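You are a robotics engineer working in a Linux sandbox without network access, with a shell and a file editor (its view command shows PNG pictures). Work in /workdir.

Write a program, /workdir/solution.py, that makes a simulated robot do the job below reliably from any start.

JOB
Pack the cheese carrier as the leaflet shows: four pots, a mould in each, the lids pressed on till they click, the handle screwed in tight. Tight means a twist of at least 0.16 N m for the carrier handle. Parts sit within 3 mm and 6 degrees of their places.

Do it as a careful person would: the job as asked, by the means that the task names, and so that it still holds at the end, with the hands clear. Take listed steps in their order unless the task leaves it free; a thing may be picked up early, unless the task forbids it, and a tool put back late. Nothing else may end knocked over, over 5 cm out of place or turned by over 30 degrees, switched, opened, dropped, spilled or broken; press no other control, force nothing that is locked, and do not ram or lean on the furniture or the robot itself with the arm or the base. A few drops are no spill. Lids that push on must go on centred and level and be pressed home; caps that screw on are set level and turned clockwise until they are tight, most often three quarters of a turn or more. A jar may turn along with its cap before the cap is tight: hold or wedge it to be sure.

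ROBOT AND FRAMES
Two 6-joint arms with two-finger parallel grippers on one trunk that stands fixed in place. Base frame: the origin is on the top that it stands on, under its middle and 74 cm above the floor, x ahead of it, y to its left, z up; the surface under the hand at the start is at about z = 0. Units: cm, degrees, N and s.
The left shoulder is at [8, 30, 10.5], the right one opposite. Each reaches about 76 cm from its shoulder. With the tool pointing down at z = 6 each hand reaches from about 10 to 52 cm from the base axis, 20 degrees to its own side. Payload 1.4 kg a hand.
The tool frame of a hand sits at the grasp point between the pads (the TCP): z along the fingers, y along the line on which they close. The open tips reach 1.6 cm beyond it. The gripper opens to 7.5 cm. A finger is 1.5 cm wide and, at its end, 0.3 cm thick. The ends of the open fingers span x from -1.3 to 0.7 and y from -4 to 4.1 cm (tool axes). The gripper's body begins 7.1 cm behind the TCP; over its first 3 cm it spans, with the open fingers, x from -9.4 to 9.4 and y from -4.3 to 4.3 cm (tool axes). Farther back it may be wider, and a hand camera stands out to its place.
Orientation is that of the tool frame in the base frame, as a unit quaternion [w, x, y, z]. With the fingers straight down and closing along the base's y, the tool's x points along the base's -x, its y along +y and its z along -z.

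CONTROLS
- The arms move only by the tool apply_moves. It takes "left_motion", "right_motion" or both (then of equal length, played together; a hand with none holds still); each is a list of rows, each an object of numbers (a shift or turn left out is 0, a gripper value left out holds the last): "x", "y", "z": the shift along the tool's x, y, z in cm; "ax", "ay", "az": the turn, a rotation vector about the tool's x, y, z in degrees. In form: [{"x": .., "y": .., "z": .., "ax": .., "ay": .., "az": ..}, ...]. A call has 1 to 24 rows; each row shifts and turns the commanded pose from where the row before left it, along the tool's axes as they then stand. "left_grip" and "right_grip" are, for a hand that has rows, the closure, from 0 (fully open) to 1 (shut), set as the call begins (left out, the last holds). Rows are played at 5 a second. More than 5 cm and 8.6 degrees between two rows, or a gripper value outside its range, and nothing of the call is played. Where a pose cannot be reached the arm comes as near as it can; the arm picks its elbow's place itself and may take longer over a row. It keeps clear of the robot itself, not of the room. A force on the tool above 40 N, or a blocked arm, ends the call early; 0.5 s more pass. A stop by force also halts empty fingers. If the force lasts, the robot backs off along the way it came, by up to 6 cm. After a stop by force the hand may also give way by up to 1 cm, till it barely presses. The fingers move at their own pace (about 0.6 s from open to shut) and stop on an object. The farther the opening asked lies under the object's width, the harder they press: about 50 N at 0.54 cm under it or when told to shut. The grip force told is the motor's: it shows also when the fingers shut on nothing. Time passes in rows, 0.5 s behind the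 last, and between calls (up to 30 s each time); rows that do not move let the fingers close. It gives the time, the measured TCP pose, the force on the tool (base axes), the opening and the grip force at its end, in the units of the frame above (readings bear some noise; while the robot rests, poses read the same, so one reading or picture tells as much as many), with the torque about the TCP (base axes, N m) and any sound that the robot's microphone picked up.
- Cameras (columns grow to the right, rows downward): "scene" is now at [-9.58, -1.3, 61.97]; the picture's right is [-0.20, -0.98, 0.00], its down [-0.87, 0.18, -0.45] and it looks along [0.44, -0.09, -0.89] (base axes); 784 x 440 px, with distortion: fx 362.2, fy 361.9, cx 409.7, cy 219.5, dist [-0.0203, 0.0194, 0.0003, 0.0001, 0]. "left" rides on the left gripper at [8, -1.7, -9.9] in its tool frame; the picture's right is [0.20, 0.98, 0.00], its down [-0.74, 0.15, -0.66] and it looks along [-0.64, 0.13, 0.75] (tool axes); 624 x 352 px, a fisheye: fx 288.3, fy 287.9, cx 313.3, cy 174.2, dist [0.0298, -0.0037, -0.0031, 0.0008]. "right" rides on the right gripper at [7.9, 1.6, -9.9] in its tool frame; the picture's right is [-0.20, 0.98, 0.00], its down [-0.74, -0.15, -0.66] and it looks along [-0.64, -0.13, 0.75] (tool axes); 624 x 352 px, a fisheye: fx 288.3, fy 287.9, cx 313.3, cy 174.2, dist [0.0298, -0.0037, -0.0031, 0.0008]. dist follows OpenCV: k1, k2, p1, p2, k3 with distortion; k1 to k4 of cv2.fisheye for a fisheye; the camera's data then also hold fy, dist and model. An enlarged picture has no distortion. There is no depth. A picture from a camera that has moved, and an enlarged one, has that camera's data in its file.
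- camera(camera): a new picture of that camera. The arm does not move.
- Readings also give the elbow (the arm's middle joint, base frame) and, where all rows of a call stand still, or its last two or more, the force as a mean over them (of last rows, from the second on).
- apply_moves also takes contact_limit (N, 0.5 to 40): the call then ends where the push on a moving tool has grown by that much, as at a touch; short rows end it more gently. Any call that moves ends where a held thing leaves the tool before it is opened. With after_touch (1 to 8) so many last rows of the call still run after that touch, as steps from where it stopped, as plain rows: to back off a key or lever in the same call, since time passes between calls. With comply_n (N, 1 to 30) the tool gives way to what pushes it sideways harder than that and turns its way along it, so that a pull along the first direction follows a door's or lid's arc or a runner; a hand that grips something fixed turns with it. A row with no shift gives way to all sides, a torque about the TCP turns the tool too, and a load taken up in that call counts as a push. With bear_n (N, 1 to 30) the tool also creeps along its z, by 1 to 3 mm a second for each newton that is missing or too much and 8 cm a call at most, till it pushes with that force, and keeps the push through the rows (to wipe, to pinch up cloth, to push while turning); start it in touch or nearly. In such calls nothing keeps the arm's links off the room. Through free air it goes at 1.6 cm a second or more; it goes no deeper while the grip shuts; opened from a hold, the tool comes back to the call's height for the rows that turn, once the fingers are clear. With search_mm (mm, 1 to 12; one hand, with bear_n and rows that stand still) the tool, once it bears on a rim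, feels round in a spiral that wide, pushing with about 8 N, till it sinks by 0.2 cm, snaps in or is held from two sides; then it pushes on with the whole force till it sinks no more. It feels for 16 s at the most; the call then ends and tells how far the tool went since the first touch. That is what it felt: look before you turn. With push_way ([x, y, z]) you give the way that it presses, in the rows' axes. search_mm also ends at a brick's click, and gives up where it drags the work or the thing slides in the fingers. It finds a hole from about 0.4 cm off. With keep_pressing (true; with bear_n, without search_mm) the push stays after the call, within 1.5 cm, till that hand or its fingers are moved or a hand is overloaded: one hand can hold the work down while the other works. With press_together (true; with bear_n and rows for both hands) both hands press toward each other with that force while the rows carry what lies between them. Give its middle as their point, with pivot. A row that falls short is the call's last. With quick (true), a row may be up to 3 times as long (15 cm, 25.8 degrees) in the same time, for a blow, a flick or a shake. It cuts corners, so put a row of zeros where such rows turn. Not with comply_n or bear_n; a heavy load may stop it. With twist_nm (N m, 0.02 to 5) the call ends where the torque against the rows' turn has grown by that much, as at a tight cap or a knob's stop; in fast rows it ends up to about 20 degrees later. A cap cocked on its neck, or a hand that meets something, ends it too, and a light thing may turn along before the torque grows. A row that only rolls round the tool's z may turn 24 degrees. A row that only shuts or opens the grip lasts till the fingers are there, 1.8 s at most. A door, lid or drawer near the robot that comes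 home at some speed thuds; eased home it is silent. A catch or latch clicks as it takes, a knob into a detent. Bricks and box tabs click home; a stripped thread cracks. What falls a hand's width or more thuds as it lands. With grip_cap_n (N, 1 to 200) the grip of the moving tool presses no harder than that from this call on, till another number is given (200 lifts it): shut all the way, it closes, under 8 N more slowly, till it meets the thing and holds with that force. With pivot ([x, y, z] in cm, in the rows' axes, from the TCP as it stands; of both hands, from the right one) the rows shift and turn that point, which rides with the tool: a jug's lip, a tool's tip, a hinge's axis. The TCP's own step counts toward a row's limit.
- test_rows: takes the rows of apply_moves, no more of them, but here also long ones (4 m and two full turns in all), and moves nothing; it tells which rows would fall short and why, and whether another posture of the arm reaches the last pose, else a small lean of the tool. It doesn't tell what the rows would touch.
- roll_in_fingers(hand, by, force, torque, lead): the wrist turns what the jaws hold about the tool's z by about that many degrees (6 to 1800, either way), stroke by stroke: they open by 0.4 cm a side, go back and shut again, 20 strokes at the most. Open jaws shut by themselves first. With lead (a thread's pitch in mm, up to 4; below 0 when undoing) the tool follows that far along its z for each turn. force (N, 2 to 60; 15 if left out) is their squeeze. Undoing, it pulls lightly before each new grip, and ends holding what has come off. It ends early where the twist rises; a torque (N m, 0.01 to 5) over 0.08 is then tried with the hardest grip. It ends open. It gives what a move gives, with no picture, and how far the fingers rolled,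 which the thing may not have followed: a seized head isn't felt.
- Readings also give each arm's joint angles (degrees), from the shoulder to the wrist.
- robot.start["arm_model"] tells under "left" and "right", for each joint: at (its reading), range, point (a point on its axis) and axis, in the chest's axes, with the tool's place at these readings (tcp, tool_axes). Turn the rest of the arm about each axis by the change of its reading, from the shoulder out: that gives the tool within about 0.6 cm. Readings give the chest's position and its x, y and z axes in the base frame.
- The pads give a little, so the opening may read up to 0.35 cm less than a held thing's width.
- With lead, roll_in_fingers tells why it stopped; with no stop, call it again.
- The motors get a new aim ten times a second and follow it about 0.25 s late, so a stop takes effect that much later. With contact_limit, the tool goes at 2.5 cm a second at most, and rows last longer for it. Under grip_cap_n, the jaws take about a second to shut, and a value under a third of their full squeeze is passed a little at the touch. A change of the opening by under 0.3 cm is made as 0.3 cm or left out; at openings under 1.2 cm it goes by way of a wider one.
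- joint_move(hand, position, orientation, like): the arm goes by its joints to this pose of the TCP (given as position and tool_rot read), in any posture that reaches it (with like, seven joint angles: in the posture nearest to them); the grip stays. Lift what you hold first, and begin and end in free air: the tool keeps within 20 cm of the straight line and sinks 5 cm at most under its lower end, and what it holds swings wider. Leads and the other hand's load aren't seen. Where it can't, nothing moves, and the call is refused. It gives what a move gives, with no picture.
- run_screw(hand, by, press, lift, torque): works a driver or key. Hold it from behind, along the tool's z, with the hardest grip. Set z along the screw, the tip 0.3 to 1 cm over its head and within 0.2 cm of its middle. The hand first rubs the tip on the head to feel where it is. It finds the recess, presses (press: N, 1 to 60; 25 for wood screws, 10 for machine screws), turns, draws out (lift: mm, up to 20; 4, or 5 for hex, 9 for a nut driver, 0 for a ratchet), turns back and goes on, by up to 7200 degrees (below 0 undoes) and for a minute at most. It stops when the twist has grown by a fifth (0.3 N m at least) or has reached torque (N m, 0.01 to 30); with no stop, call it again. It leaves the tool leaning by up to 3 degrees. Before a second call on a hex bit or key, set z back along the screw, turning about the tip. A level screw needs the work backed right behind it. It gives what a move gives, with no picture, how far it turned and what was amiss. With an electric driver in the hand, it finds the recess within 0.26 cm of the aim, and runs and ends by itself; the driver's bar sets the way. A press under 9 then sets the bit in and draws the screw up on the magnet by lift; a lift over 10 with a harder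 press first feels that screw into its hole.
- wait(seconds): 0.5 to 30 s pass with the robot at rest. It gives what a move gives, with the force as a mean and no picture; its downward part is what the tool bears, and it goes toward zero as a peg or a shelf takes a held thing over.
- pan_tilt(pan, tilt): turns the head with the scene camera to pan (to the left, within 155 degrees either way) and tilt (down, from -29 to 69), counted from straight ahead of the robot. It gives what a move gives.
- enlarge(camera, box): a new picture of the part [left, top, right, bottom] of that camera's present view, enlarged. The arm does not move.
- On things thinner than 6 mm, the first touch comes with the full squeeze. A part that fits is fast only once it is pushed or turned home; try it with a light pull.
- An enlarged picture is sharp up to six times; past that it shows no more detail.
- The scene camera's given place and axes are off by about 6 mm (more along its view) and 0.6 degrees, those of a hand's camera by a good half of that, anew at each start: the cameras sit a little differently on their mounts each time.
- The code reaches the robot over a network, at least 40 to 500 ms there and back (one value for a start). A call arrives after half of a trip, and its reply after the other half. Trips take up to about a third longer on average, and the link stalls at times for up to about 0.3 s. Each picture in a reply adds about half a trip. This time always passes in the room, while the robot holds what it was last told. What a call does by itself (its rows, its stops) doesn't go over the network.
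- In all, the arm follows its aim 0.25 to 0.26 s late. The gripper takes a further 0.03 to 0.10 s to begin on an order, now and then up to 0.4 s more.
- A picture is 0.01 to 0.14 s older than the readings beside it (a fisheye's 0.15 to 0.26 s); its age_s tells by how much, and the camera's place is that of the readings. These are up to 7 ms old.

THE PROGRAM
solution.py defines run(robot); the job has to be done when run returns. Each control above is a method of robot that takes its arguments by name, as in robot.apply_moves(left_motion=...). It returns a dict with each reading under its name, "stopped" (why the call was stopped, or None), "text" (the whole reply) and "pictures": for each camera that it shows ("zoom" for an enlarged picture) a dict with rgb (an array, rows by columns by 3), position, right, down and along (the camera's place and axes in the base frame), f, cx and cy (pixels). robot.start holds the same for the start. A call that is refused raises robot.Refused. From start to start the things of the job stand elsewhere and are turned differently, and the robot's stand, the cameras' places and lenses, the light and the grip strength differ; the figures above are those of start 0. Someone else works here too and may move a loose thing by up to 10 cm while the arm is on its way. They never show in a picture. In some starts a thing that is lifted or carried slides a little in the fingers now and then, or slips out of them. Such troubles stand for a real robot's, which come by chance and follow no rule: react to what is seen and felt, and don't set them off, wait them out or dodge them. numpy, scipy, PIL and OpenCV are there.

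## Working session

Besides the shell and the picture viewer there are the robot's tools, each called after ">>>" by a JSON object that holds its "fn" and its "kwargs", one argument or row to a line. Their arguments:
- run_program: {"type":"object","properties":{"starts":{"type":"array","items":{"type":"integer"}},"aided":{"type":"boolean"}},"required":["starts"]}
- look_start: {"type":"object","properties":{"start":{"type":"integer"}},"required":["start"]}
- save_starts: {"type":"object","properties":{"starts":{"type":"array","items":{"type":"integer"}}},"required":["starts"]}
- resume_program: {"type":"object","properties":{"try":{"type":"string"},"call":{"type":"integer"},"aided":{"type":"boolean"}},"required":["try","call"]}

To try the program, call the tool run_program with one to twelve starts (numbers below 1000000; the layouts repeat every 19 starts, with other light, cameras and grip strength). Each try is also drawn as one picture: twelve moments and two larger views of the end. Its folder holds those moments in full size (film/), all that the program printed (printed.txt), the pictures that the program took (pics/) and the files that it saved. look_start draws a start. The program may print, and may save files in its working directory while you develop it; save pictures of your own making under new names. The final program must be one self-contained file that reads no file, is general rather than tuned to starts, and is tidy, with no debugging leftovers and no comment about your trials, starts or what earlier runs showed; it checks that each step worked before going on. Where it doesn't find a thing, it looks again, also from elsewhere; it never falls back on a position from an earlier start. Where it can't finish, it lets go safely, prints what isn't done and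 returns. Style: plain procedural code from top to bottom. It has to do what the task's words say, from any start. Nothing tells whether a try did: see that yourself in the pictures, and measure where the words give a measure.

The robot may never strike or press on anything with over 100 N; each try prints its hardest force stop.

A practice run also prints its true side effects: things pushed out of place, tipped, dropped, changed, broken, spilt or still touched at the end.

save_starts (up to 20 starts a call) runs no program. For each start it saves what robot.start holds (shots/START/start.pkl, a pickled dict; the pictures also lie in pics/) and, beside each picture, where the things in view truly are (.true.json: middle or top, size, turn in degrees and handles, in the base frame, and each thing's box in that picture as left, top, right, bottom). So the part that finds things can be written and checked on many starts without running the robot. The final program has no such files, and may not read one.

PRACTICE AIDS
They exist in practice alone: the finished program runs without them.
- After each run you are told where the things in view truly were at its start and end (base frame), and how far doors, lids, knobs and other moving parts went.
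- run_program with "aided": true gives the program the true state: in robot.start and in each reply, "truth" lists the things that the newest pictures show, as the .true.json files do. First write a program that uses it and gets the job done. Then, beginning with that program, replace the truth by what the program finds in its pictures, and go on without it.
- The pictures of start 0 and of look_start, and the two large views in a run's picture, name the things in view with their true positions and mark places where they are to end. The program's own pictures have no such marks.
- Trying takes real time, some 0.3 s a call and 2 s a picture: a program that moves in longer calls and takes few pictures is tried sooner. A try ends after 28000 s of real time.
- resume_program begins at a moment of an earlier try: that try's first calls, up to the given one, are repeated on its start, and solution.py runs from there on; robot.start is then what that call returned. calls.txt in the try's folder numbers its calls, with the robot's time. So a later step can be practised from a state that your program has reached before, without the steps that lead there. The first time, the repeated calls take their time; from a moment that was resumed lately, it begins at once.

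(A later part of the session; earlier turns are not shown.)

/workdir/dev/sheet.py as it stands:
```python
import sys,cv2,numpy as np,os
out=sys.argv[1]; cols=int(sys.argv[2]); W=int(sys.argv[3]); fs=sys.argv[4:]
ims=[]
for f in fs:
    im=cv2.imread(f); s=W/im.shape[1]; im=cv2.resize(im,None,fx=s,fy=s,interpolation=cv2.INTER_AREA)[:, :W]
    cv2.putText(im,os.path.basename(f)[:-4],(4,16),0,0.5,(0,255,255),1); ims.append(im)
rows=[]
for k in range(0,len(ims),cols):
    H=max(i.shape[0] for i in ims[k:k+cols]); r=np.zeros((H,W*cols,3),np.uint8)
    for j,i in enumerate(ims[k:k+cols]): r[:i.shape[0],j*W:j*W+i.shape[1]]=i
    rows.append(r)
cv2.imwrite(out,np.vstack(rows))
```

View /workdir/runs/012_start32/film.png

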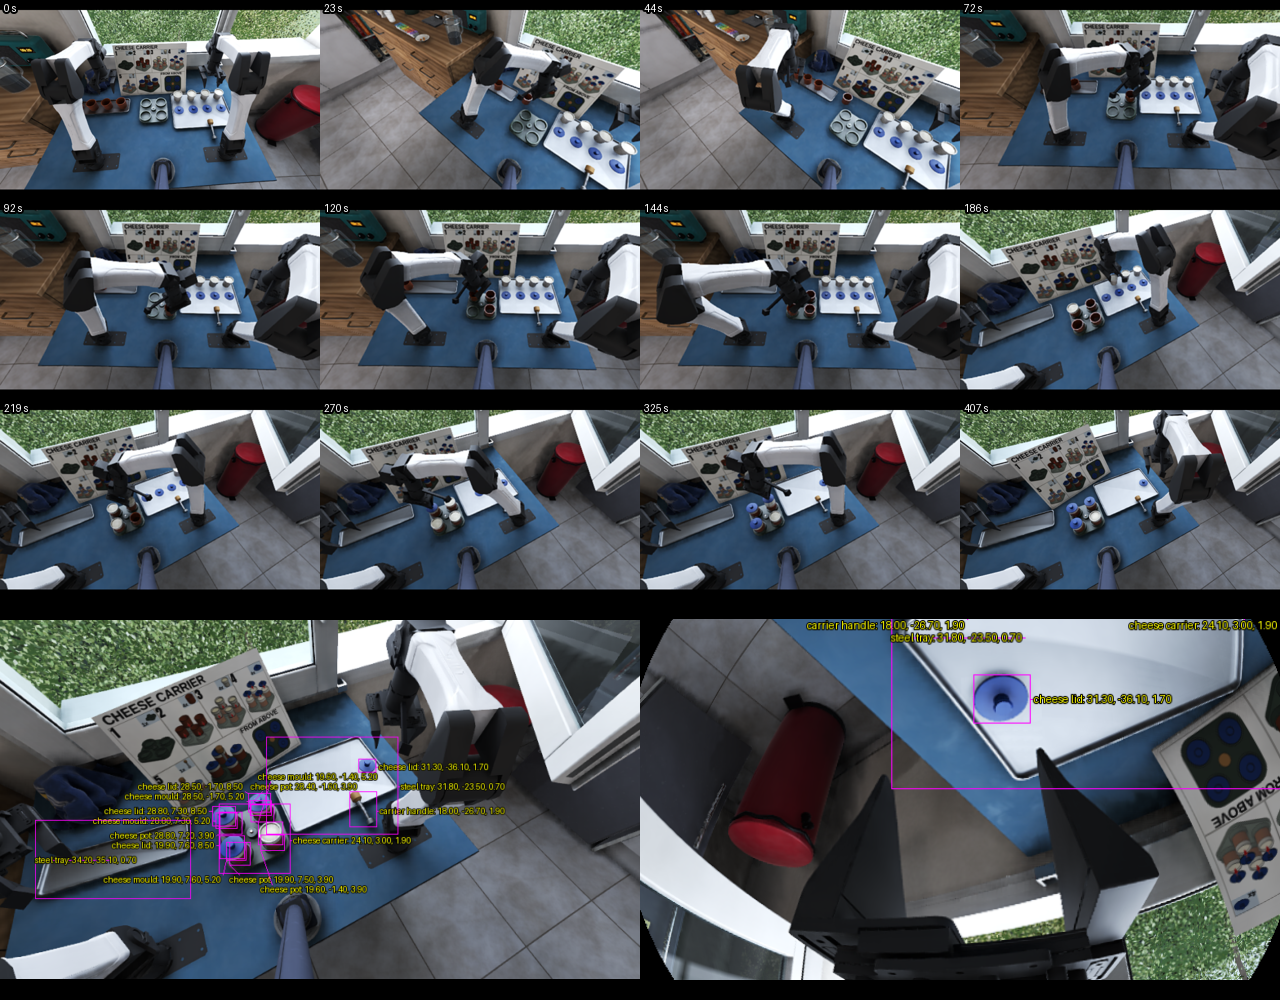

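```bash
cd /workdir/dev; ls ../runs/012_start32/film; python sheet.py /tmp/s.jpg 3 620 $(ls ../runs/012_start32/film/* | sed -n '1p;4,8p') ../runs/012_start32/v085_loose_pot.jpg ../runs/012_start32/v087_sight.jpg ../runs/012_start32/v105_loose_lid.jpg; sed -n '/^#84 /,/^#104 /p' ../runs/012_start32/printed.txt | cut -c1-220
```

```text
00_0s.png
01_23s.png
02_44s.png
03_72s.png
04_92s.png
05_120s.png
06_144s.png
07_186s.png
08_219s.png
09_270s.png
10_325s.png
11_407s.png
#84 t=125.6 w=252  left_motion=17 left_grip=0.0 -> [33.84, 46.55, 9.54] F [-1.3, -0.7, -0.1] T [0.01, -0.02, -0.02] w 7.5 0.1  
    v85 loose_pot [35.95 48.31  0.89] [ 0.02 -0.    1.  ] fit 0.94/162
    level [-0.   -1.34 -0.02] skew [ 1.49 -0.15  0.03] q [-31.  18.  90.  68.  89.  -0.] at [35.95 48.31  0.89]
    PLAN pot 2 [36.15 48.31  0.95] 15 31.25 -59.01
#86 t=127.5 w=257  left_motion=5 left_grip=0.07 -> [36.01, 48.26, 8.19] F [0.9, 0.1, 0.8] T [-0.01, 0.0, -0.01] w 7.0 0.0  
    v87 sight [36.24 48.4   1.06] [-0.   -0.01  1.  ] fit 0.92/162
    level [-0.3   0.18 -0.  ] skew [ 1.8  -0.31 -0.01] q [-31.  13.  99.  52.  90.   0.] at [36.24 48.4   1.06]
#88 t=129.6 w=262  left_motion=4 contact_limit=12 -> [36.16, 48.46, 5.65] F [-0.5, -0.3, 0.5] T [-0.02, -0.01, 0.04] w 7.0 0.1  
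#89 t=130.4 w=263  left_motion=1 -> [36.1, 48.42, 5.29] F [-0.1, 0.1, 0.0] T [-0.03, 0.02, 0.01] w 7.0 0.0  
    grasp error [-0.05  0.09 -0.06] [ 1.03 -0.13  4.1 ]
#90 t=131.8 w=265  left_motion=1 left_grip=1.0 grip_cap_n=35 -> [36.01, 48.47, 5.12] F [0.2, -0.1, 0.9] T [-0.02, 0.04, 0.02] w 5.22 32.2  
#91 t=136.0 w=272  left_motion=18 -> [19.91, 7.09, 9.63] F [-1.8, 1.4, -1.9] T [0.0, -0.02, -0.01] w 5.22 31.1  
    level [ 1.1  -0.5   0.01] skew [2.49 0.65 0.25] q [ 59.  -6. 116.  53.  91.   0.] at [23.56  1.66  0.72]
    v92 seat [19.83  7.16  5.55] [-0.01 -0.02  1.  ] fit 0.95/108; [23.64  1.83  0.65] [-0.  0.  1.] fit 0.90/479
    below off [-0.01  0.01  0.05] 0.87
#93 t=137.4 w=277  left_motion=1 -> [19.78, 6.47, 8.94] F [0.4, 0.8, 0.5] T [0.03, 0.0, 0.0] w 5.22 31.8  
#94 t=138.2 w=278  left_motion=1 -> [19.61, 6.48, 8.54] F [-0.8, -0.1, 0.8] T [0.03, -0.01, -0.02] w 5.22 31.9  
    level [ 0.14  0.07 -0.  ] skew [2.64 0.66 0.25] q [ 60.  -6. 118.  50.  90.   1.] at [23.57  1.79  0.68]
    v95 seat [19.54  6.47  4.46] [-0. -0.  1.] fit 0.95/107; [23.56  1.81  0.66] [0. 0. 1.] fit 0.89/495
    below off [-0.01  0.01  0.04] 0.91
    hover error [ 0.08 -0.01 -0.05] [-0.   -0.26]
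#96 t=139.7 w=283  left_motion=1 -> [19.56, 6.56, 8.03] F [0.5, -1.1, -0.7] T [0.04, 0.0, -0.04] w 5.22 32.0  
#97 t=140.5 w=285  left_motion=1 -> [19.53, 6.53, 8.02] F [0.3, -0.3, -0.8] T [0.01, -0.02, 0.0] w 5.22 31.8  
    mouth error [-0.    0.02 -0.07]
#98 t=141.9 w=287  left_motion=4 contact_limit=10 -> [19.45, 6.61, 6.33] F [-0.6, 1.6, 1.4] T [0.03, 0.0, 0.02] w 5.22 32.3  
    seat error [-0.08  0.1   0.24]
#99 t=142.9 w=289  left_motion=1 left_grip=0.08 grip_cap_n=200 -> [19.42, 6.54, 6.27] F [1.1, -0.8, 0.3] T [0.01, 0.02, 0.0] w 6.91 0.0  
#100 t=144.3 w=290  left_motion=4 -> [19.26, 6.84, 9.58] F [-0.2, -0.4, 0.0] T [0.0, -0.03, -0.01] w 6.91 0.2  
    level [ 0.11  0.09 -0.  ] skew [2.78 0.64 0.25] q [ 60.  -8. 118.  52.  90.   1.] at [23.63  1.81  0.79]
    v101 check [19.43  6.49  2.22] [-0. -0.  1.] fit 0.96/130; [23.62  1.83  0.78] [0. 0. 1.] fit 0.88/690
    CHECK pot [-0.09 -0.    0.04] [-0.08 -0.  ]
SAVED pot 101
#102 t=148.7 w=298  left_motion=16 left_grip=0.0 -> [24.82, 36.79, 16.94] F [0.2, -0.3, -0.5] T [-0.06, 0.01, 0.0] w 7.5 0.1  
#103 t=149.9 w=299  right_motion=3 right_grip=0.0 -> [21.18, -42.85, 17.1] F [-0.7, 0.0, -0.1] T [0.01, 0.02, 0.01] w 7.5 0.1  
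    v105 loose_mould [ 40.01 -10.46   0.64] [-0.01 -0.    1.  ] fit 0.91/183; [ 40.13 -35.72   0.29] [-0.01  0.01  1.  ] fit 0.87/185; [ 40.   -18.84   0.56] [-0.01  0.    1.  ] fit 0.88/183; [ 39.99 -27.22   0.52] [-0.0
    v105 loose_lid [ 31.39 -10.4    0.86] [-0.02 -0.    1.  ] fit 0.88/166; [ 31.59 -18.82   0.5 ] [-0.01  0.    1.  ] fit 0.87/157; [ 31.93 -27.44  -0.06] [-0.02  0.01  1.  ] fit 0.84/155; [ 31.73 -35.75   0.14] [-0.01 
    v105 loose_handle [ 13.21 -26.15   0.94] [ 1.   -0.02  0.08] fit 0.70/143; [ 31.61 -25.93   1.7 ] [-1.   -0.03  0.03] fit 0.39/150; [51.92  0.73  1.91] [ 0. -1. -0.] fit 0.25/136; [ 17.77 -17.98   1.87] [ 0.5  -0.87 
#106 t=156.6 w=309  right_motion=15 right_grip=0.0 -> [38.16, -11.77, 9.59] F [1.5, 0.7, 0.3] T [0.0, 0.04, -0.04] w 7.5 0.1  
    tips [-0.51 -0.02  0.45] 0.91
    v107 loose_mould [ 39.23 -18.71   0.61] [-0.01 -0.03  1.  ] fit 0.94/170; [ 39.56 -10.39   0.89] [-0.01 -0.03  1.  ] fit 0.88/170; [26.36 -8.94  0.14] [ 0.03 -0.01  1.  ] fit 0.15/86; [ 43.73 -13.86  -0.46] [ 0.03 -0
    level [-1.76  0.57  0.01] skew [ 1.37 -1.25 -0.01] q [30. 32. 70. 77. 90.  0.] at [ 39.56 -10.39   0.89]
    PLAN mould 0 [ 39.47 -10.66   0.84] 15 30.01 58.97
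#108 t=158.9 w=315  right_motion=6 right_grip=0.07 -> [39.47, -10.79, 8.16] F [0.2, 0.5, -0.6] T [0.0, 0.0, -0.03] w 7.0 0.0  
    v109 sight [ 39.52 -10.62   0.92] [ 0.01 -0.01  1.  ] fit 0.92/177
    level [-0.77 -0.41 -0.01] skew [ 1.39 -2.09 -0.23] q [29. 20. 90. 54. 89. -1.] at [ 39.52 -10.62   0.92]
#110 t=160.9 w=319  right_motion=4 contact_limit=12 -> [39.46, -10.62, 6.09] F [2.0, 2.2, 0.1] T [0.02, -0.01, -0.05] w 7.0 0.0  
#111 t=161.7 w=320  right_motion=1 -> [39.41, -10.71, 5.76] F [1.1, 0.2, 0.5] T [0.01, 0.03, -0.02] w 7.0 0.0  
    grasp error [-0.09  0.05 -0.  ] [ 1.13 -0.1   4.71]
#112 t=163.1 w=322  right_motion=1 right_grip=1.0 grip_cap_n=35 -> [39.39, -10.67, 5.75] F [0.4, -0.5, 1.1] T [0.01, 0.0, -0.04] w 5.29 32.3  
#113 t=166.2 w=327  right_motion=12 -> [28.72, 7.49, 12.87] F [-0.9, -1.6, -0.8] T [0.02, 0.0, -0.01] w 5.29 32.1  
    level [-1.26 -0.65 -0.03] skew [ 2.13 -3.28 -0.54] q [58. 34. 60. 71. 88. -0.] at [23.56  3.29  0.63]
    v114 seat [28.88  7.46  8.02] [-0.01  0.03  1.  ] fit 0.94/133; [23.69  3.02  0.67] [ 0. -0.  1.] fit 0.48/506
    below off [ 0.08  0.03 -0.13] 0.84
#115 t=167.7 w=333  right_motion=1 -> [28.23, 7.13, 12.09] F [2.8, 3.5, 0.6] T [-0.06, 0.02, -0.02] w 5.29 31.8  
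#116 t=168.5 w=334  right_motion=1 -> [28.21, 7.24, 12.78] F [1.4, 1.2, -0.2] T [-0.02, 0.01, 0.01] w 5.29 31.9  
    level [0.33 0.56 0.01] skew [ 2.14 -2.64 -0.36] q [58. 30. 65. 67. 86. -0.] at [23.7   3.18  0.53]
    v117 seat [28.31  7.4   7.98] [ 0.01 -0.01  1.  ] fit 0.89/133; [23.58  3.25  0.55] [-0. -0.  1.] fit 0.75/550
    below off [ 0.03 -0.08  0.11] 0.83
    hover error [-0.01  0.19  0.1 ] [ 0.4 -0.7]
#118 t=170.1 w=339  right_motion=1 -> [28.08, 7.06, 12.19] F [-1.3, -1.9, -1.4] T [0.03, -0.02, 0.01] w 5.29 32.2  
#119 t=170.8 w=340  right_motion=1 -> [28.18, 7.06, 12.23] F [-0.6, -0.6, -1.3] T [0.02, 0.01, -0.01] w 5.29 32.2  
    mouth error [-0.   -0.05  0.05]
#120 t=172.9 w=343  right_motion=6 contact_limit=10 -> [28.23, 7.24, 8.88] F [2.1, 3.5, 0.8] T [0.02, 0.04, 0.06] w 5.29 32.0  
    seat error [0.05 0.13 0.22]
#121 t=173.9 w=345  right_motion=1 right_grip=0.07 grip_cap_n=200 -> [28.29, 7.18, 8.75] F [-0.3, 0.7, 0.1] T [-0.03, 0.01, -0.01] w 6.99 0.0  
#122 t=175.3 w=346  right_motion=4 -> [28.03, 6.73, 12.36] F [-0.1, 0.6, -0.7] T [-0.01, 0.05, -0.02] w 6.99 0.1  
    level [-0.06  0.07 -0.  ] skew [ 2.23 -2.62 -0.36] q [58. 29. 69. 65. 87. -0.] at [23.6   3.27  0.47]
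    v123 check [28.39  7.13  3.11] [0.   0.01 1.  ] fit 0.96/122; [23.59  3.26  0.48] [ 0. -0.  1.] fit 0.75/513
    CHECK mould [ 0.09 -0.17  0.04] [0.2  0.68]
SAVED mould 123
#124 t=178.8 w=352  right_motion=11 right_grip=0.0 -> [37.1, -19.54, 9.74] F [1.5, -0.3, 0.9] T [0.0, 0.02, -0.03] w 7.48 0.0  
    tips [-0.48 -0.03  0.46] 0.89
    v125 loose_mould [ 39.51 -19.47   0.77] [0.01 0.02 1.  ] fit 0.92/173; [ 39.19 -27.83   0.97] [0.01 0.03 1.  ] fit 0.93/176; [ 37.69 -32.27   0.14] [-0.01 -0.03  1.  ] fit 0.17/154; [ 36.57 -23.69   0.59] [ 0. -0.  1
    level [ 1.08 -0.64  0.04] skew [ 1.29 -1.77 -0.35] q [17. 20. 88. 70. 87. -1.] at [ 39.51 -19.47   0.77]
    PLAN mould 2 [ 39.61 -19.3    0.8 ] 15 17.66 70.35
#126 t=180.9 w=357  right_motion=5 right_grip=0.07 -> [39.48, -19.02, 8.26] F [0.6, -0.2, -0.2] T [-0.02, -0.01, 0.04] w 6.99 0.0  
    v127 sight [ 39.68 -19.21   0.9 ] [-0. -0.  1.] fit 0.92/177
    level [-0.12  0.02 -0.  ] skew [ 1.35 -1.89 -0.37] q [17. 13. 99. 52. 88. -0.] at [ 39.68 -19.21   0.9 ]
#128 t=182.9 w=361  right_motion=4 contact_limit=12 -> [39.59, -19.26, 6.05] F [0.1, -0.5, 0.3] T [0.0, 0.02, 0.0] w 6.99 0.1  
#129 t=183.7 w=362  right_motion=1 -> [39.6, -19.36, 5.53] F [0.1, 0.3, 0.5] T [-0.01, -0.02, -0.02] w 6.99 0.2  
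#130 t=184.5 w=363  right_motion=1 -> [39.55, -19.31, 5.63] F [-1.1, -0.8, 0.4] T [0.01, -0.02, 0.02] w 6.99 0.1  
    grasp error [-0.06 -0.06 -0.11] [1.05 0.03 4.61]
#131 t=186.1 w=365  right_motion=1 right_grip=1.0 grip_cap_n=35 -> [39.6, -19.33, 5.64] F [0.5, -0.2, 0.0] T [0.01, 0.01, 0.03] w 5.31 29.9  
#132 t=190.0 w=372  right_motion=16 -> [19.55, 7.79, 13.66] F [-1.8, -0.7, -2.0] T [0.03, 0.0, 0.01] w 5.31 30.8  
    level [-1.06 -0.75 -0.03] skew [ 2.08 -2.93 -0.64] q [69. 24. 72. 68. 88. -0.] at [23.25  3.19  0.41]
    v133 seat [19.69  7.83  8.86] [-0.01  0.02  1.  ] fit 0.93/134; [23.42  2.95  0.55] [0. 0. 1.] fit 0.77/787
    below off [-0.08 -0.09  0.01] 0.82
#134 t=191.7 w=378  right_motion=1 -> [19.23, 7.43, 12.19] F [1.5, 4.2, 0.2] T [-0.06, -0.01, 0.08] w 5.31 30.0  
#135 t=192.5 w=379  right_motion=1 -> [19.19, 7.37, 12.66] F [1.3, 0.7, -0.7] T [-0.02, 0.0, 0.0] w 5.31 30.2  
    level [-0.04 -0.09 -0.  ] skew [ 2.09 -3.02 -0.67] q [69. 21. 79. 63. 87. -0.] at [23.5   2.91  0.59]
    v136 seat [19.28  7.53  7.89] [-0. -0.  1.] fit 0.91/134; [23.51  2.9   0.6 ] [0. 0. 1.] fit 0.77/779
    below off [-0.1  -0.12  0.04] 0.85
    hover error [-0.12  0.01  0.03] [-0.14 -0.23]
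#137 t=194.1 w=384  right_motion=1 -> [19.18, 7.46, 12.4] F [1.8, 2.7, 0.5] T [-0.03, 0.01, 0.02] w 5.31 30.2  
#138 t=194.9 w=386  right_motion=1 -> [19.34, 7.34, 12.1] F [-0.1, 0.1, -0.2] T [-0.04, -0.01, 0.01] w 5.31 30.6  
    mouth error [ 0.02 -0.03 -0.03]
#139 t=196.9 w=390  right_motion=6 contact_limit=10 -> [19.27, 7.42, 8.69] F [-0.9, -2.1, -1.0] T [0.03, 0.0, 0.02] w 5.31 30.1  
    seat error [-0.05  0.05  0.08]
#140 t=197.9 w=392  right_motion=1 right_grip=0.07 grip_cap_n=200 -> [19.31, 7.4, 8.71] F [0.5, -1.6, -0.2] T [0.02, 0.0, 0.01] w 7.0 0.1  
#141 t=199.3 w=395  right_motion=4 -> [19.24, 7.06, 11.96] F [1.1, 1.6, 0.1] T [0.0, -0.01, 0.02] w 7.0 0.0  
    level [ 0.01 -0.02  0.  ] skew [ 2.08 -3.04 -0.67] q [69. 21. 81. 62. 86. -0.] at [23.5   2.91  0.59]
    v142 check [19.52  7.41  3.15] [-0.01  0.01  1.  ] fit 0.91/130; [23.5   2.92  0.59] [-0.  0.  1.] fit 0.82/676
    CHECK mould [ 0.04 -0.23 -0.05] [-0.4   0.76]
SAVED mould 142
#143 t=203.7 w=403  right_motion=15 right_grip=0.0 -> [36.58, -28.03, 9.89] F [2.7, 0.6, 1.1] T [0.01, 0.0, -0.01] w 7.5 0.1  
    tips [-0.45 -0.06  0.47] 0.9
    v144 loose_mould [ 39.62 -27.94   0.74] [0.01 0.03 1.  ] fit 0.97/173; [ 39.39 -36.31   0.96] [0.01 0.03 1.  ] fit 0.89/119; [ 43.08 -18.33   0.44] [-0.02 -0.02  1.  ] fit 0.22/101; [ 38.47 -32.14  -0.06] [-0.06 -0. 
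    level [ 1.72 -0.7   0.05] skew [ 1.31 -1.34 -0.66] q [ 2. 15. 93. 69. 87. -1.] at [ 39.62 -27.94   0.74]
    PLAN mould 1 [ 39.73 -27.66   0.79] 15 3.97 52.61
#145 t=205.8 w=408  right_motion=5 right_grip=0.07 -> [39.89, -27.58, 8.3] F [0.0, 0.0, 0.0] T [-0.01, 0.0, -0.01] w 7.0 0.1  
    v146 sight [ 39.77 -27.52   0.91] [ 0.   -0.01  1.  ] fit 0.94/177
    level [-0.3  -0.06 -0.  ] skew [ 1.26 -1.63 -0.73] q [  3.  10. 102.  51.  88.  -0.] at [ 39.77 -27.52   0.91]
#147 t=207.7 w=412  right_motion=4 contact_limit=12 -> [39.7, -27.55, 6.01] F [0.4, -0.6, 0.6] T [0.03, 0.04, -0.01] w 7.0 0.0  
#148 t=208.6 w=414  right_motion=1 -> [39.64, -27.62, 5.71] F [-1.6, -0.1, -1.6] T [0.04, 0.01, -0.02] w 7.0 0.0  
    grasp error [-0.06 -0.06 -0.03] [1.11 0.06 4.68]
#149 t=210.0 w=416  right_motion=1 right_grip=1.0 grip_cap_n=35 -> [39.61, -27.56, 5.67] F [-0.3, -0.4, 1.0] T [0.0, 0.01, 0.01] w 5.31 32.7  
#150 t=213.5 w=421  right_motion=14 -> [27.48, -2.03, 13.44] F [-0.8, -1.6, -1.8] T [0.01, -0.02, 0.02] w 5.31 32.7  
    level [-1.17 -0.65 -0.02] skew [ 1.79 -2.83 -1.05] q [52. 12. 88. 64. 88. -0.] at [23.81  3.48  0.41]
    v151 seat [27.66 -2.02  8.67] [-0.01  0.03  1.  ] fit 0.90/134; [23.96  3.22  0.26] [ 0. -0.  1.] fit 0.70/800
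    below off [-0.04 -0.08  0.17] 0.84
#152 t=215.1 w=426  right_motion=1 -> [27.85, -1.62, 12.5] F [2.1, 2.7, 0.0] T [-0.04, -0.01, -0.01] w 5.31 32.6  
    level [-0.07 -0.18 -0.  ] skew [ 1.73 -3.   -1.09] q [51. 13. 90. 61. 87. -0.] at [24.    3.19  0.15]
    v153 seat [27.96 -1.54  7.65] [-0.    0.01  1.  ] fit 0.89/134; [24.04  3.18  0.13] [-0.  0.  1.] fit 0.71/749
    below off [-0.04 -0.1   0.17] 0.82
    hover error [-0.1   0.07  0.13] [-0.01  0.35]
#154 t=216.7 w=431  right_motion=1 -> [27.92, -1.72, 11.85] F [-0.5, 1.1, -0.2] T [-0.03, 0.01, 0.01] w 5.31 32.6  
    mouth error [-0.03 -0.   -0.02]
#155 t=218.7 w=435  right_motion=6 contact_limit=10 -> [28.02, -1.61, 8.53] F [0.3, 0.0, -0.6] T [0.01, -0.01, 0.0] w 5.31 32.7  
    seat error [0.07 0.11 0.18]
#156 t=219.7 w=438  right_motion=1 right_grip=0.07 grip_cap_n=200 -> [28.04, -1.66, 8.47] F [-0.1, -0.3, -0.2] T [0.02, -0.01, 0.01] w 7.0 0.1  
#157 t=221.1 w=440  right_motion=4 -> [27.81, -1.95, 11.71] F [-1.2, -0.5, -0.3] T [0.0, 0.01, 0.0] w 7.0 0.0  
    level [-0.35 -0.01 -0.01] skew [ 2.   -3.22 -1.15] q [50. 12. 92. 59. 86. -1.] at [24.07  3.28  0.21]
    v158 check [28.16 -1.68  3.03] [-0.01  0.02  1.  ] fit 0.95/143; [24.07  3.21  0.18] [ 0. -0.  1.] fit 0.69/722
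    CHECK mould [ 0.04 -0.19  0.26] [-0.34  1.14]
SAVED mould 158
#159 t=224.9 w=446  right_motion=13 right_grip=0.0 -> [36.99, -35.74, 10.03] F [-1.3, 0.6, 0.2] T [0.03, -0.04, 0.01] w 7.5 0.1  
    tips [-0.45 -0.03  0.46] 0.92
    v160 loose_mould [ 39.62 -36.5    0.82] [0.02 0.03 1.  ] fit 0.93/174; [ 26.   -36.15   0.22] [0.01 0.   1.  ] fit 0.19/80; [ 32.92 -36.89   0.4 ] [-0.02  0.02  1.  ] fit 0.08/141
    level [ 1.8  -1.07  0.06] skew [ 1.32 -1.24 -1.13] q [-12.  17.  91.  70.  86.  -1.] at [ 39.62 -36.5    0.82]
    PLAN mould 3 [ 39.79 -36.21   0.85] 15 -10.41 65.37
#161 t=227.0 w=450  right_motion=5 right_grip=0.07 -> [39.77, -36.22, 8.27] F [1.2, -0.3, -0.4] T [-0.01, -0.01, 0.03] w 7.0 0.0  
    v162 sight [ 39.9  -36.12   0.95] [-0. -0.  1.] fit 0.91/178
    level [-0.11  0.07 -0.  ] skew [ 1.36 -1.36 -1.16] q [-11.  12. 101.  52.  88.   0.] at [ 39.9  -36.12   0.95]
#163 t=228.9 w=457  right_motion=4 contact_limit=12 -> [39.78, -36.08, 6.0] F [0.3, -0.7, 0.5] T [-0.02, -0.02, 0.02] w 7.0 0.1  
#164 t=229.7 w=458  right_motion=1 -> [39.75, -36.03, 5.54] F [-2.8, 0.6, -0.8] T [-0.01, -0.05, 0.04] w 7.0 0.1  
#165 t=230.5 w=459  right_motion=1 -> [39.82, -36.12, 5.62] F [0.4, -0.2, -0.2] T [0.03, 0.05, 0.01] w 7.0 0.1  
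    grasp error [ 0.   -0.   -0.17] [1.12 0.01 4.53]
#166 t=231.9 w=463  right_motion=1 right_grip=1.0 grip_cap_n=35 -> [39.77, -36.07, 5.59] F [-0.2, 0.1, 0.1] T [0.0, -0.03, -0.02] w 5.26 32.9  
#167 t=236.2 w=471  right_motion=18 -> [19.39, -1.32, 13.16] F [-0.8, -0.6, -1.2] T [0.03, -0.01, -0.02] w 5.26 32.8  
    level [-1.1  -0.56 -0.01] skew [ 2.13 -2.3  -1.41] q [64.  4. 98. 62. 89.  0.] at [23.54  3.3   0.38]
< truncated lines 163-221 >
...t_motion=14 right_grip=0.0 -> [29.17, -19.88, 7.63] F [0.4, -0.2, 1.1] T [0.02, -0.01, -0.01] w 7.47 0.0  
    v200 loose_lid [ 30.99 -27.7    1.19] [-0.    0.05  1.  ] fit 0.93/151; [ 31.09 -19.41   0.85] [-0.    0.04  1.  ] fit 0.90/154
    level [2.09 0.02 0.06] skew [ 1.39 -1.54 -2.07] q [ 21.   5. 111.  63.  87.   0.] at [ 31.09 -19.41   0.85]
    PLAN lid 2 [ 31.08 -19.16   0.87] 15 23.37 69.94
#201 t=279.1 w=568  right_motion=8 right_grip=0.54 -> [30.81, -19.33, 5.47] F [0.5, -0.7, 0.7] T [0.03, 0.0, -0.03] w 3.46 0.1  
    v202 sight [ 31.11 -19.01   0.87] [-0.  0.  1.] fit 0.94/143
    level [0.07 0.06 0.  ] skew [ 1.42 -1.45 -2.04] q [ 22.  -4. 124.  44.  88.   0.] at [ 31.11 -19.01   0.87]
#203 t=280.8 w=572  right_motion=3 contact_limit=12 -> [31.07, -19.01, 3.45] F [1.2, -0.5, 0.1] T [0.01, 0.06, 0.02] w 3.46 0.0  
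#204 t=281.6 w=572  right_motion=1 -> [30.86, -19.18, 3.33] F [1.0, 0.5, 0.2] T [0.01, 0.01, -0.03] w 3.46 0.1  
#205 t=282.4 w=573  right_motion=1 -> [30.79, -19.03, 3.31] F [0.4, 0.2, 0.0] T [0.02, -0.02, 0.02] w 3.46 0.1  
    grasp error [-0.14  0.06 -0.18] [ 0.33 -0.1   2.44]
#206 t=283.8 w=575  right_motion=1 right_grip=1.0 grip_cap_n=35 -> [30.85, -19.05, 3.46] F [-1.3, -0.6, 0.6] T [-0.02, 0.0, 0.0] w 1.73 33.8  
#207 t=287.2 w=582  right_motion=14 -> [19.59, 7.1, 12.79] F [-0.8, -1.5, -0.7] T [0.04, 0.02, -0.02] w 1.73 33.4  
    level [-0.37 -0.55 -0.01] skew [ 1.58 -2.08 -2.22] q [69. 21. 78. 64. 89.  2.] at [23.37  3.3   0.5 ]
    v208 seat [19.75  7.4  10.21] [-0.02 -0.02  1.  ] fit 0.85/97; [23.48  3.22  0.57] [-0. -0.  1.] fit 0.70/925
    below off [ 0.05 -0.23  0.01] 0.7
#209 t=288.9 w=588  right_motion=1 -> [19.23, 7.4, 11.64] F [1.0, -0.7, 0.7] T [0.01, -0.04, 0.03] w 1.73 32.7  
    level [0.17 0.04 0.  ] skew [ 1.43 -1.99 -2.19] q [70. 24. 77. 64. 88.  2.] at [23.48  3.23  0.53]
    v210 seat [19.39  7.62  9.04] [-0.    0.01  1.  ] fit 0.84/98; [23.47  3.26  0.51] [-0.  0.  1.] fit 0.71/878
    below off [ 0.04 -0.24  0.01] 0.65
    hover error [ 0.08  0.03 -0.08] [-0.14  0.35]
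#211 t=290.6 w=594  right_motion=1 -> [19.15, 7.4, 11.16] F [0.8, 1.7, 1.9] T [-0.03, -0.03, -0.01] w 1.73 33.4  
    mouth error [-0.01  0.04 -0.06]
#212 t=291.6 w=597  right_motion=2 contact_limit=10 -> [19.23, 7.48, 10.61] F [-0.8, 1.0, 1.1] T [0.01, 0.0, -0.04] w 1.73 33.2  
    seat error [0.07 0.12 0.19]
#213 t=293.0 w=602  right_motion=4 -> [19.21, 7.46, 10.47] F [0.0, 0.6, 7.6] T [0.07, -0.09, -0.02] w 1.73 34.0  
    press error 7 [0.05 0.1  0.05]
#214 t=294.6 w=608  right_motion=5 -> [19.22, 7.42, 10.33] F [-0.1, -0.8, 13.9] T [-0.03, -0.09, -0.01] w 1.73 33.3  
    press error 14 [ 0.06  0.06 -0.09]
#215 t=296.0 w=613  right_motion=4 -> [19.2, 7.36, 10.11] F [-1.3, -0.7, 18.8] T [-0.07, -0.08, -0.01] w 1.73 33.6  {'heard': 'snap'}
    press error 20 [ 0.04  0.   -0.31]
#216 t=298.6 w=621  right_motion=10 -> [19.15, 7.67, 10.45] F [-0.6, -3.4, 0.0] T [-0.03, -0.01, 0.01] w 1.73 34.0  
#217 t=299.6 w=623  right_motion=1 right_grip=0.54 grip_cap_n=200 -> [19.14, 7.66, 10.46] F [-0.3, -0.4, -0.6] T [-0.01, 0.0, 0.0] w 3.44 0.1  
#218 t=301.0 w=625  right_motion=4 -> [19.01, 7.28, 13.76] F [-0.7, -1.1, -0.4] T [-0.02, -0.04, 0.01] w 3.44 0.1  
    level [-0.76  0.   -0.02] skew [ 2.15 -2.23 -2.26] q [70. 23. 73. 68. 88.  2.] at [23.44  3.27  0.61]
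    v219 check [19.12  7.57  8.14] [-0.    0.02  1.  ] fit 0.80/106; [23.44  3.09  0.67] [ 0. -0.  1.] fit 0.75/872
    CHECK lid [-0.09 -0.07  0.07] [-0.05  0.98]
SAVED lid 219
#220 t=306.0 w=633  right_motion=17 right_grip=0.0 -> [28.36, -27.76, 7.59] F [-0.2, 0.0, 0.3] T [-0.03, 0.05, -0.02] w 7.48 0.1  
    v221 loose_lid 
    v221 inspect [ 31.08 -27.66   0.87] [0.01 0.01 1.  ] fit 0.88/151
Trouble: the lid is no longer where it was seen
SAVED trouble 221
#222 t=307.3 w=638  right_motion=1 right_grip=0.0 grip_cap_n=200 -> [28.36, -27.77, 7.59] F [-0.5, -1.2, 0.5] T [-0.02, -0.03, 0.04] w 7.48 0.0  
#223 t=308.7 w=640  right_motion=4 -> [28.39, -27.77, 10.81] F [0.2, 1.0, 0.2] T [-0.07, 0.01, 0.0] w 7.48 0.1  
#224 t=310.9 w=643  right_motion=8 right_grip=0.0 -> [21.27, -42.9, 17.02] F [0.1, 1.4, -1.6] T [-0.01, -0.02, -0.02] w 7.48 0.1  
    v226 loose_lid [ 31.1  -35.26   1.05] [-0.    0.01  1.  ] fit 0.82/152; [ 31.95 -27.44  -0.09] [-0.02  0.01  1.  ] fit 0.83/154; [ 49.1  -10.99   0.4 ] [-0.01  0.    1.  ] fit 0.32/150; [ 12.49 -26.94   0.31] [ 0.01 
#227 t=315.3 w=650  right_motion=11 right_grip=0.0 -> [29.48, -27.84, 7.58] F [-0.7, 0.3, -0.2] T [-0.02, 0.02, 0.01] w 7.48 0.1  
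    v228 loose_lid [ 31.08 -27.67   0.84] [0.01 0.02 1.  ] fit 0.91/154
    level [ 0.87 -0.64  0.03] skew [ 1.44 -1.42 -2.26] q [  4.   1. 115.  62.  88.   0.] at [ 31.08 -27.67   0.84]
    PLAN lid 1 [ 31.15 -27.56   0.86] 15 5.53 52.79
#229 t=317.9 w=655  right_motion=8 right_grip=0.54 -> [30.96, -27.43, 5.65] F [0.4, -0.2, 0.5] T [0.04, 0.01, 0.02] w 3.48 0.1  
    v230 sight [ 31.28 -27.54   0.86] [-0.  0.  1.] fit 0.88/145
    level [ 0.1   0.18 -0.  ] skew [ 1.6  -1.31 -2.23] q [  4.  -8. 127.  44.  88.   1.] at [ 31.28 -27.54   0.86]
#231 t=319.7 w=659  right_motion=3 contact_limit=12 -> [31.07, -27.54, 3.48] F [0.2, 0.9, 1.0] T [0.01, 0.05, 0.0] w 3.48 0.0  
    grasp error [-0.    0.01 -0.01] [ 0.5  -0.02  2.58]
#232 t=321.3 w=662  right_motion=1 right_grip=1.0 grip_cap_n=35 -> [30.96, -27.58, 3.33] F [-0.1, 0.4, 0.4] T [0.01, -0.02, -0.03] w 1.73 32.9  
#233 t=324.5 w=670  right_motion=13 -> [27.74, -1.72, 12.99] F [-1.8, -2.2, -2.3] T [0.03, -0.02, -0.03] w 1.73 33.3  
    level [-0.7  -0.78 -0.02] skew [ 1.69 -2.31 -2.51] q [52. 12. 89. 61. 89.  1.] at [23.6   3.26  0.55]
    v234 seat [28.04 -1.44 10.59] [-0.02 -0.01  1.  ] fit 0.81/97; [23.77  3.11  0.44] [-0. -0.  1.] fit 0.75/920
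    below off [ 0.01 -0.01  0.02] 0.69
#235 t=326.5 w=677  right_motion=2 -> [27.69, -1.66, 11.65] F [-0.8, -1.7, 0.6] T [-0.02, -0.05, -0.01] w 1.73 32.8  
#236 t=327.3 w=679  right_motion=1 -> [27.72, -1.59, 11.37] F [0.2, -0.2, -0.6] T [0.0, 0.04, 0.0] w 1.73 32.5  
    level [-0.32  0.2  -0.01] skew [ 2.06 -2.35 -2.52] q [51. 14. 91. 60. 88.  1.] at [23.93  3.06  0.38]
    v237 seat [27.97 -1.43  8.98] [0.01 0.01 1.  ] fit 0.85/96; [23.89  3.    0.36] [ 0. -0.  1.] fit 0.74/882
    below off [-0.01 -0.05  0.12] 0.58
    hover error [-0.15  0.16 -0.1 ] [0.4  0.44]
#238 t=329.1 w=684  right_motion=1 -> [27.84, -1.65, 10.79] F [1.8, 1.8, 1.4] T [0.0, 0.04, -0.02] w 1.73 32.7  
#239 t=329.9 w=686  right_motion=1 -> [27.83, -1.79, 10.9] F [0.0, -0.7, -0.2] T [0.0, 0.04, 0.0] w 1.73 32.4  
    mouth error [-0.02 -0.03 -0.07]
#240 t=330.9 w=688  right_motion=2 contact_limit=10 -> [27.91, -1.83, 10.39] F [1.1, 1.6, 1.1] T [0.0, -0.02, 0.04] w 1.73 32.8  
    seat error [ 0.06 -0.07  0.22]
#241 t=332.3 w=693  right_motion=4 -> [27.91, -1.85, 10.24] F [-0.5, 1.1, 8.2] T [-0.12, -0.07, -0.01] w 1.73 32.9  
    press error 7 [ 0.06 -0.09  0.07]
#242 t=333.7 w=698  right_motion=4 -> [27.83, -1.77, 10.11] F [-0.6, -0.9, 14.4] T [-0.01, -0.11, 0.02] w 1.73 32.9  
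    press error 14 [-0.02 -0.01 -0.06]
#243 t=335.1 w=703  right_motion=4 -> [27.85, -1.78, 9.95] F [-1.9, -0.3, 18.6] T [-0.02, -0.16, -0.02] w 1.73 33.3  {'heard': 'snap'}
    press error 20 [ 0.   -0.02 -0.22]
#244 t=337.5 w=711  right_motion=9 -> [27.88, -1.58, 10.27] F [0.1, 1.0, 2.0] T [-0.07, -0.04, 0.02] w 1.73 32.8  
#245 t=338.5 w=713  right_motion=1 right_grip=0.54 grip_cap_n=200 -> [27.93, -1.55, 10.22] F [-0.1, -0.2, 0.1] T [0.0, 0.05, 0.02] w 3.44 0.1  
#246 t=339.9 w=715  right_motion=4 -> [27.8, -1.67, 13.29] F [0.4, -0.8, -1.8] T [0.03, -0.02, 0.03] w 3.44 0.0  
    level [-0.38 -0.01 -0.01] skew [ 2.36 -2.58 -2.58] q [51. 13. 87. 63. 88.  1.] at [23.74  3.11  0.37]
    v247 check [28.03 -1.53  7.89] [-0.01  0.02  1.  ] fit 0.84/146; [23.74  3.03  0.34] [ 0. -0.  1.] fit 0.76/832
    CHECK lid [ 0.06 -0.01  0.15] [-0.57  0.96]
SAVED lid 247
#248 t=344.4 w=723  right_motion=16 right_grip=0.0 -> [28.74, -34.47, 7.72] F [0.6, 0.1, 0.1] T [-0.05, 0.0, -0.03] w 7.42 0.1  
    v249 loose_lid 
    v249 inspect [ 31.18 -36.22   0.81] [0.01 0.03 1.  ] fit 0.83/152
Trouble: the lid is no longer where it was seen
SAVED trouble 249
#250 t=345.6 w=728  right_motion=1 right_grip=0.0 grip_cap_n=200 -> [28.73, -34.46, 7.72] F [0.7, 0.5, 0.1] T [0.0, -0.02, 0.0] w 7.42 0.1  
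#251 t=347.0 w=729  right_motion=4 -> [28.64, -34.58, 10.92] F [0.7, 0.5, -1.1] T [-0.01, -0.02, -0.02] w 7.42 0.0  
#252 t=348.8 w=732  right_motion=6 right_grip=0.0 -> [21.43, -42.85, 16.93] F [-0.4, 0.2, -0.7] T [-0.03, -0.04, -0.01] w 7.42 0.0  
    v254 loose_lid [ 31.16 -35.31   0.96] [-0.    0.01  1.  ] fit 0.82/151; [13.77  1.33  0.41] [-0. -0.  1.] fit 0.24/84; [ 49.16 -11.01   0.4 ] [-0.01  0.    1.  ] fit 0.33/149; [ 12.25 -26.7    0.43] [-0.01 -0.01  1. 
#255 t=352.8 w=738  right_motion=9 right_grip=0.0 -> [28.59, -34.83, 7.95] F [0.6, 0.6, 1.8] T [0.04, 0.01, -0.01] w 7.42 0.0  
    v256 loose_lid 
    v256 inspect [ 31.11 -36.21   0.83] [0.02 0.02 1.  ] fit 0.84/148
Trouble: the lid is no longer where it was seen
SAVED trouble 256
#257 t=354.2 w=742  right_motion=1 right_grip=0.0 grip_cap_n=200 -> [28.57, -34.88, 7.95] F [0.2, 0.5, -0.4] T [-0.03, 0.01, 0.0] w 7.42 0.1  
#258 t=355.6 w=744  right_motion=4 -> [28.64, -34.91, 11.23] F [-0.2, -0.8, -1.3] T [-0.01, 0.01, 0.03] w 7.42 0.0  
#259 t=357.4 w=746  right_motion=6 right_grip=0.0 -> [21.39, -43.0, 16.97] F [0.9, 0.1, -0.8] T [-0.01, -0.03, -0.05] w 7.42 0.0  
    v261 loose_lid [ 31.36 -35.46   0.68] [-0.01  0.01  1.  ] fit 0.82/151; [ 49.13 -11.01   0.4 ] [-0.01  0.    1.  ] fit 0.33/150; [13.31  0.43  0.39] [0.02 0.01 1.  ] fit 0.23/86; [50.11 -5.02  0.41] [-0.  0.  1.] fit
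#262 t=361.6 w=753  right_motion=10 right_grip=0.0 -> [23.32, -20.03, 17.2] F [-0.2, -0.2, -0.2] T [-0.02, 0.01, -0.02] w 7.42 0.0  
    v264 loose_lid [49.02 -5.73  0.42] [-0.03 -0.01  1.  ] fit 0.34/151; [ 49.15 -11.02   0.4 ] [-0.01  0.    1.  ] fit 0.32/149; [ 16.04 -28.75   0.38] [ 0.01 -0.    1.  ] fit 0.23/167
#265 t=367.9 w=762  right_motion=21 right_grip=0.0 -> [6.22, -50.04, 17.03] F [0.3, 0.7, -1.2] T [-0.04, -0.02, 0.03] w 7.42 0.1  
    v267 loose_lid [ 31.55 -35.61   0.4 ] [-0.01  0.01  1.  ] fit 0.83/153; [13.29  0.26  0.39] [0.02 0.   1.  ] fit 0.28/88; [ 49.16 -11.05   0.4 ] [-0.01  0.01  1.  ] fit 0.34/149; [48.8  -5.82  0.42] [-0.01 -0.01  1. 
#268 t=375.0 w=771  right_motion=24 right_grip=0.0 -> [16.68, -13.1, 17.16] F [-0.4, 0.1, -0.5] T [0.02, 0.01, -0.01] w 7.42 0.0  
#269 t=376.0 w=772  right_motion=2 right_grip=0.0 -> [16.22, -12.79, 17.09] F [-0.5, -0.2, 0.0] T [-0.01, 0.01, -0.01] w 7.42 0.0  
    v271 loose_lid [ 31.64 -35.68   0.27] [-0.01  0.01  1.  ] fit 0.82/153; [48.96 -5.83  0.42] [-0.02 -0.    1.  ] fit 0.34/150; [ 17.07 -24.26   0.38] [ 0. -0.  1.] fit 0.27/167; [ 16.85 -28.76   0.4 ] [0.02 0.   1.  ]
#272 t=379.2 w=777  right_motion=5 right_grip=0.0 -> [24.92, -6.81, 17.02] F [-1.3, 0.0, -0.2] T [0.03, 0.0, 0.01] w 7.42 0.1  
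    v273 loose_lid 
    v273 fallen_lid [48.18  8.47  7.1 ] [ 0.87 -0.34  0.36] fit 0.62/112; [48.02  4.48  5.55] [ 0.02 -0.44  0.9 ] fit 0.63/96; [ 47.34 -10.54   2.9 ] [ 0.27 -0.47 -0.84] fit 0.63/81; [47.85 -4.73  3.09] [ 0.94 -0.33  0.0
#274 t=387.9 w=794  right_motion=13 right_grip=0.0 -> [45.06, -11.9, 8.97] F [-2.1, 1.3, 6.7] T [-0.15, -0.82, 0.0] w 7.41 0.1  
    v275 loose_lid [ 52.64 -11.9   -1.35] [-0.08 -0.    1.  ] fit 0.60/151; [ 60.82 -10.76   1.14] [-0.14 -0.03  0.99] fit 0.54/144; [49.75 -5.54  1.26] [ 0.05 -0.06  1.  ] fit 0.54/93; [60.28 -2.29  0.57] [-0.05  0.02  
    v275 inspect [ 51.04 -12.15   1.74] [ 0.26 -0.39 -0.88] fit 0.71/77
Trouble: the lid is no longer where it was seen
SAVED trouble 275
#276 t=389.4 w=799  right_motion=1 right_grip=0.0 grip_cap_n=200 -> [45.06, -11.91, 8.97] F [-2.4, 1.2, 5.5] T [-0.14, -0.62, 0.04] w 7.41 0.1  
#277 t=390.8 w=802  right_motion=4 -> [45.41, -12.35, 11.33] F [-0.8, 0.3, -0.2] T [-0.02, -0.05, -0.02] w 7.42 0.2  
#278 t=392.4 w=804  right_motion=5 right_grip=0.0 -> [47.75, -13.1, 9.98] F [-5.6, 1.2, 8.7] T [-0.23, -1.2, -0.14] w 7.4 0.1  
    v279 loose_lid [ 61.61 -13.54   0.41] [-0.1  -0.02  0.99] fit 0.56/146; [ 52.08 -15.    -0.12] [ 0.04 -0.09  1.  ] fit 0.55/149; [58.53 -5.54  0.78] [-0.09  0.03  1.  ] fit 0.56/121; [50.6  -8.16 -0.39] [ 0.04 -0.   
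    v279 inspect [ 53.17 -14.61  -0.38] [ 0.29 -0.25 -0.92] fit 0.90/70
    RIGHTING lid [ 53.17 -14.61  -0.38] [ 0.29 -0.25 -0.92] -40.7 10 [ 38.95 -35.96   3.6 ] [ 0.85 -0.15 -0.5 ] -10.25 [ 0.72 -0.13 -0.68]
#280 t=396.1 w=811  right_motion=12 right_grip=0.05 -> [45.34, -8.89, 12.1] F [-1.1, 2.1, 2.9] T [0.08, -0.34, 0.13] w 7.1 0.1 STOP stopped in row 12 (right hand): the force on the tool passed its limit at 46 N (the read
Trouble: a move was cut short (stopped in row 12 (right hand): the force on the tool passed its limit at 46 N (the readings are from after the stop); the commanded pose is now the measured one)
SAVED trouble 280
#281 t=397.4 w=813  right_motion=1 right_grip=0.0 grip_cap_n=200 -> [45.27, -9.05, 12.03] F [-1.8, 0.7, 2.3] T [-0.01, -0.36, 0.03] w 7.5 0.2  {'stops so far': '1, the hardest at 46 N'}
#282 t=398.2 w=814  right_motion=4 -> [45.77, -8.81, 12.32] F [-1.5, 1.5, 1.0] T [0.07, -0.44, 0.04] w 7.48 0.1  {'right hand out of reach, approached as far as the arm can': 'row 1 (row 1: joint 4 at its end (1 is at th
Trouble: the right arm fell short
SAVED trouble 282
#283 t=399.0 w=815  right_motion=1 right_grip=0.0 grip_cap_n=200 -> [45.77, -8.82, 12.29] F [-4.6, -0.4, -0.1] T [0.11, -0.42, 0.0] w 7.48 0.2  {'stops so far': '1, the hardest at 46 N'}
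#284 t=399.8 w=817  right_motion=4 -> [45.84, -8.86, 12.43] F [-4.5, -0.6, -1.5] T [0.1, -0.34, 0.01] w 7.48 0.1  {'right hand out of reach, approached as far as the arm can': 'row 1 (row 1: joint 4 at its end (1 is at t
Trouble: the right arm fell short
SAVED trouble 284
#285 t=400.6 w=818  right_motion=1 right_grip=0.0 grip_cap_n=200 -> [45.86, -8.86, 12.42] F [-4.6, -0.6, 0.3] T [0.1, -0.33, 0.04] w 7.48 0.0  {'stops so far': '1, the hardest at 46 N'}
#286 t=401.5 w=819  right_motion=4 -> [45.69, -8.91, 12.44] F [2.0, 0.7, 1.4] T [0.03, -0.13, 0.04] w 7.5 0.0  {'right hand out of reach, approached as far as the arm can': 'row 1 (row 1: joint 4 at its end (1 is at the 
Trouble: the right arm fell short
SAVED trouble 286
#287 t=402.3 w=820  right_motion=1 right_grip=0.0 grip_cap_n=200 -> [45.7, -8.93, 12.41] F [0.6, 0.5, 0.9] T [0.04, -0.1, 0.05] w 7.5 0.0  {'stops so far': '1, the hardest at 46 N'}
#288 t=403.1 w=821  right_motion=4 -> [45.71, -9.07, 12.44] F [-1.0, -0.5, -0.8] T [0.04, -0.15, 0.06] w 7.5 0.1  {'right hand out of reach, approached as far as the arm can': 'row 1 (row 1: joint 4 at its end (1 is at t
Trouble: the right arm fell short
SAVED trouble 288
#289 t=406.5 w=825  right_motion=14 right_grip=0.0 -> [24.02, -36.94, 17.58] F [0.2, 0.2, 0.1] T [0.0, -0.01, 0.02] w 7.5 0.0  {'stops so far': '1, the hardest at 46 N'}
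Not done: 1 lid, 1 handle
```

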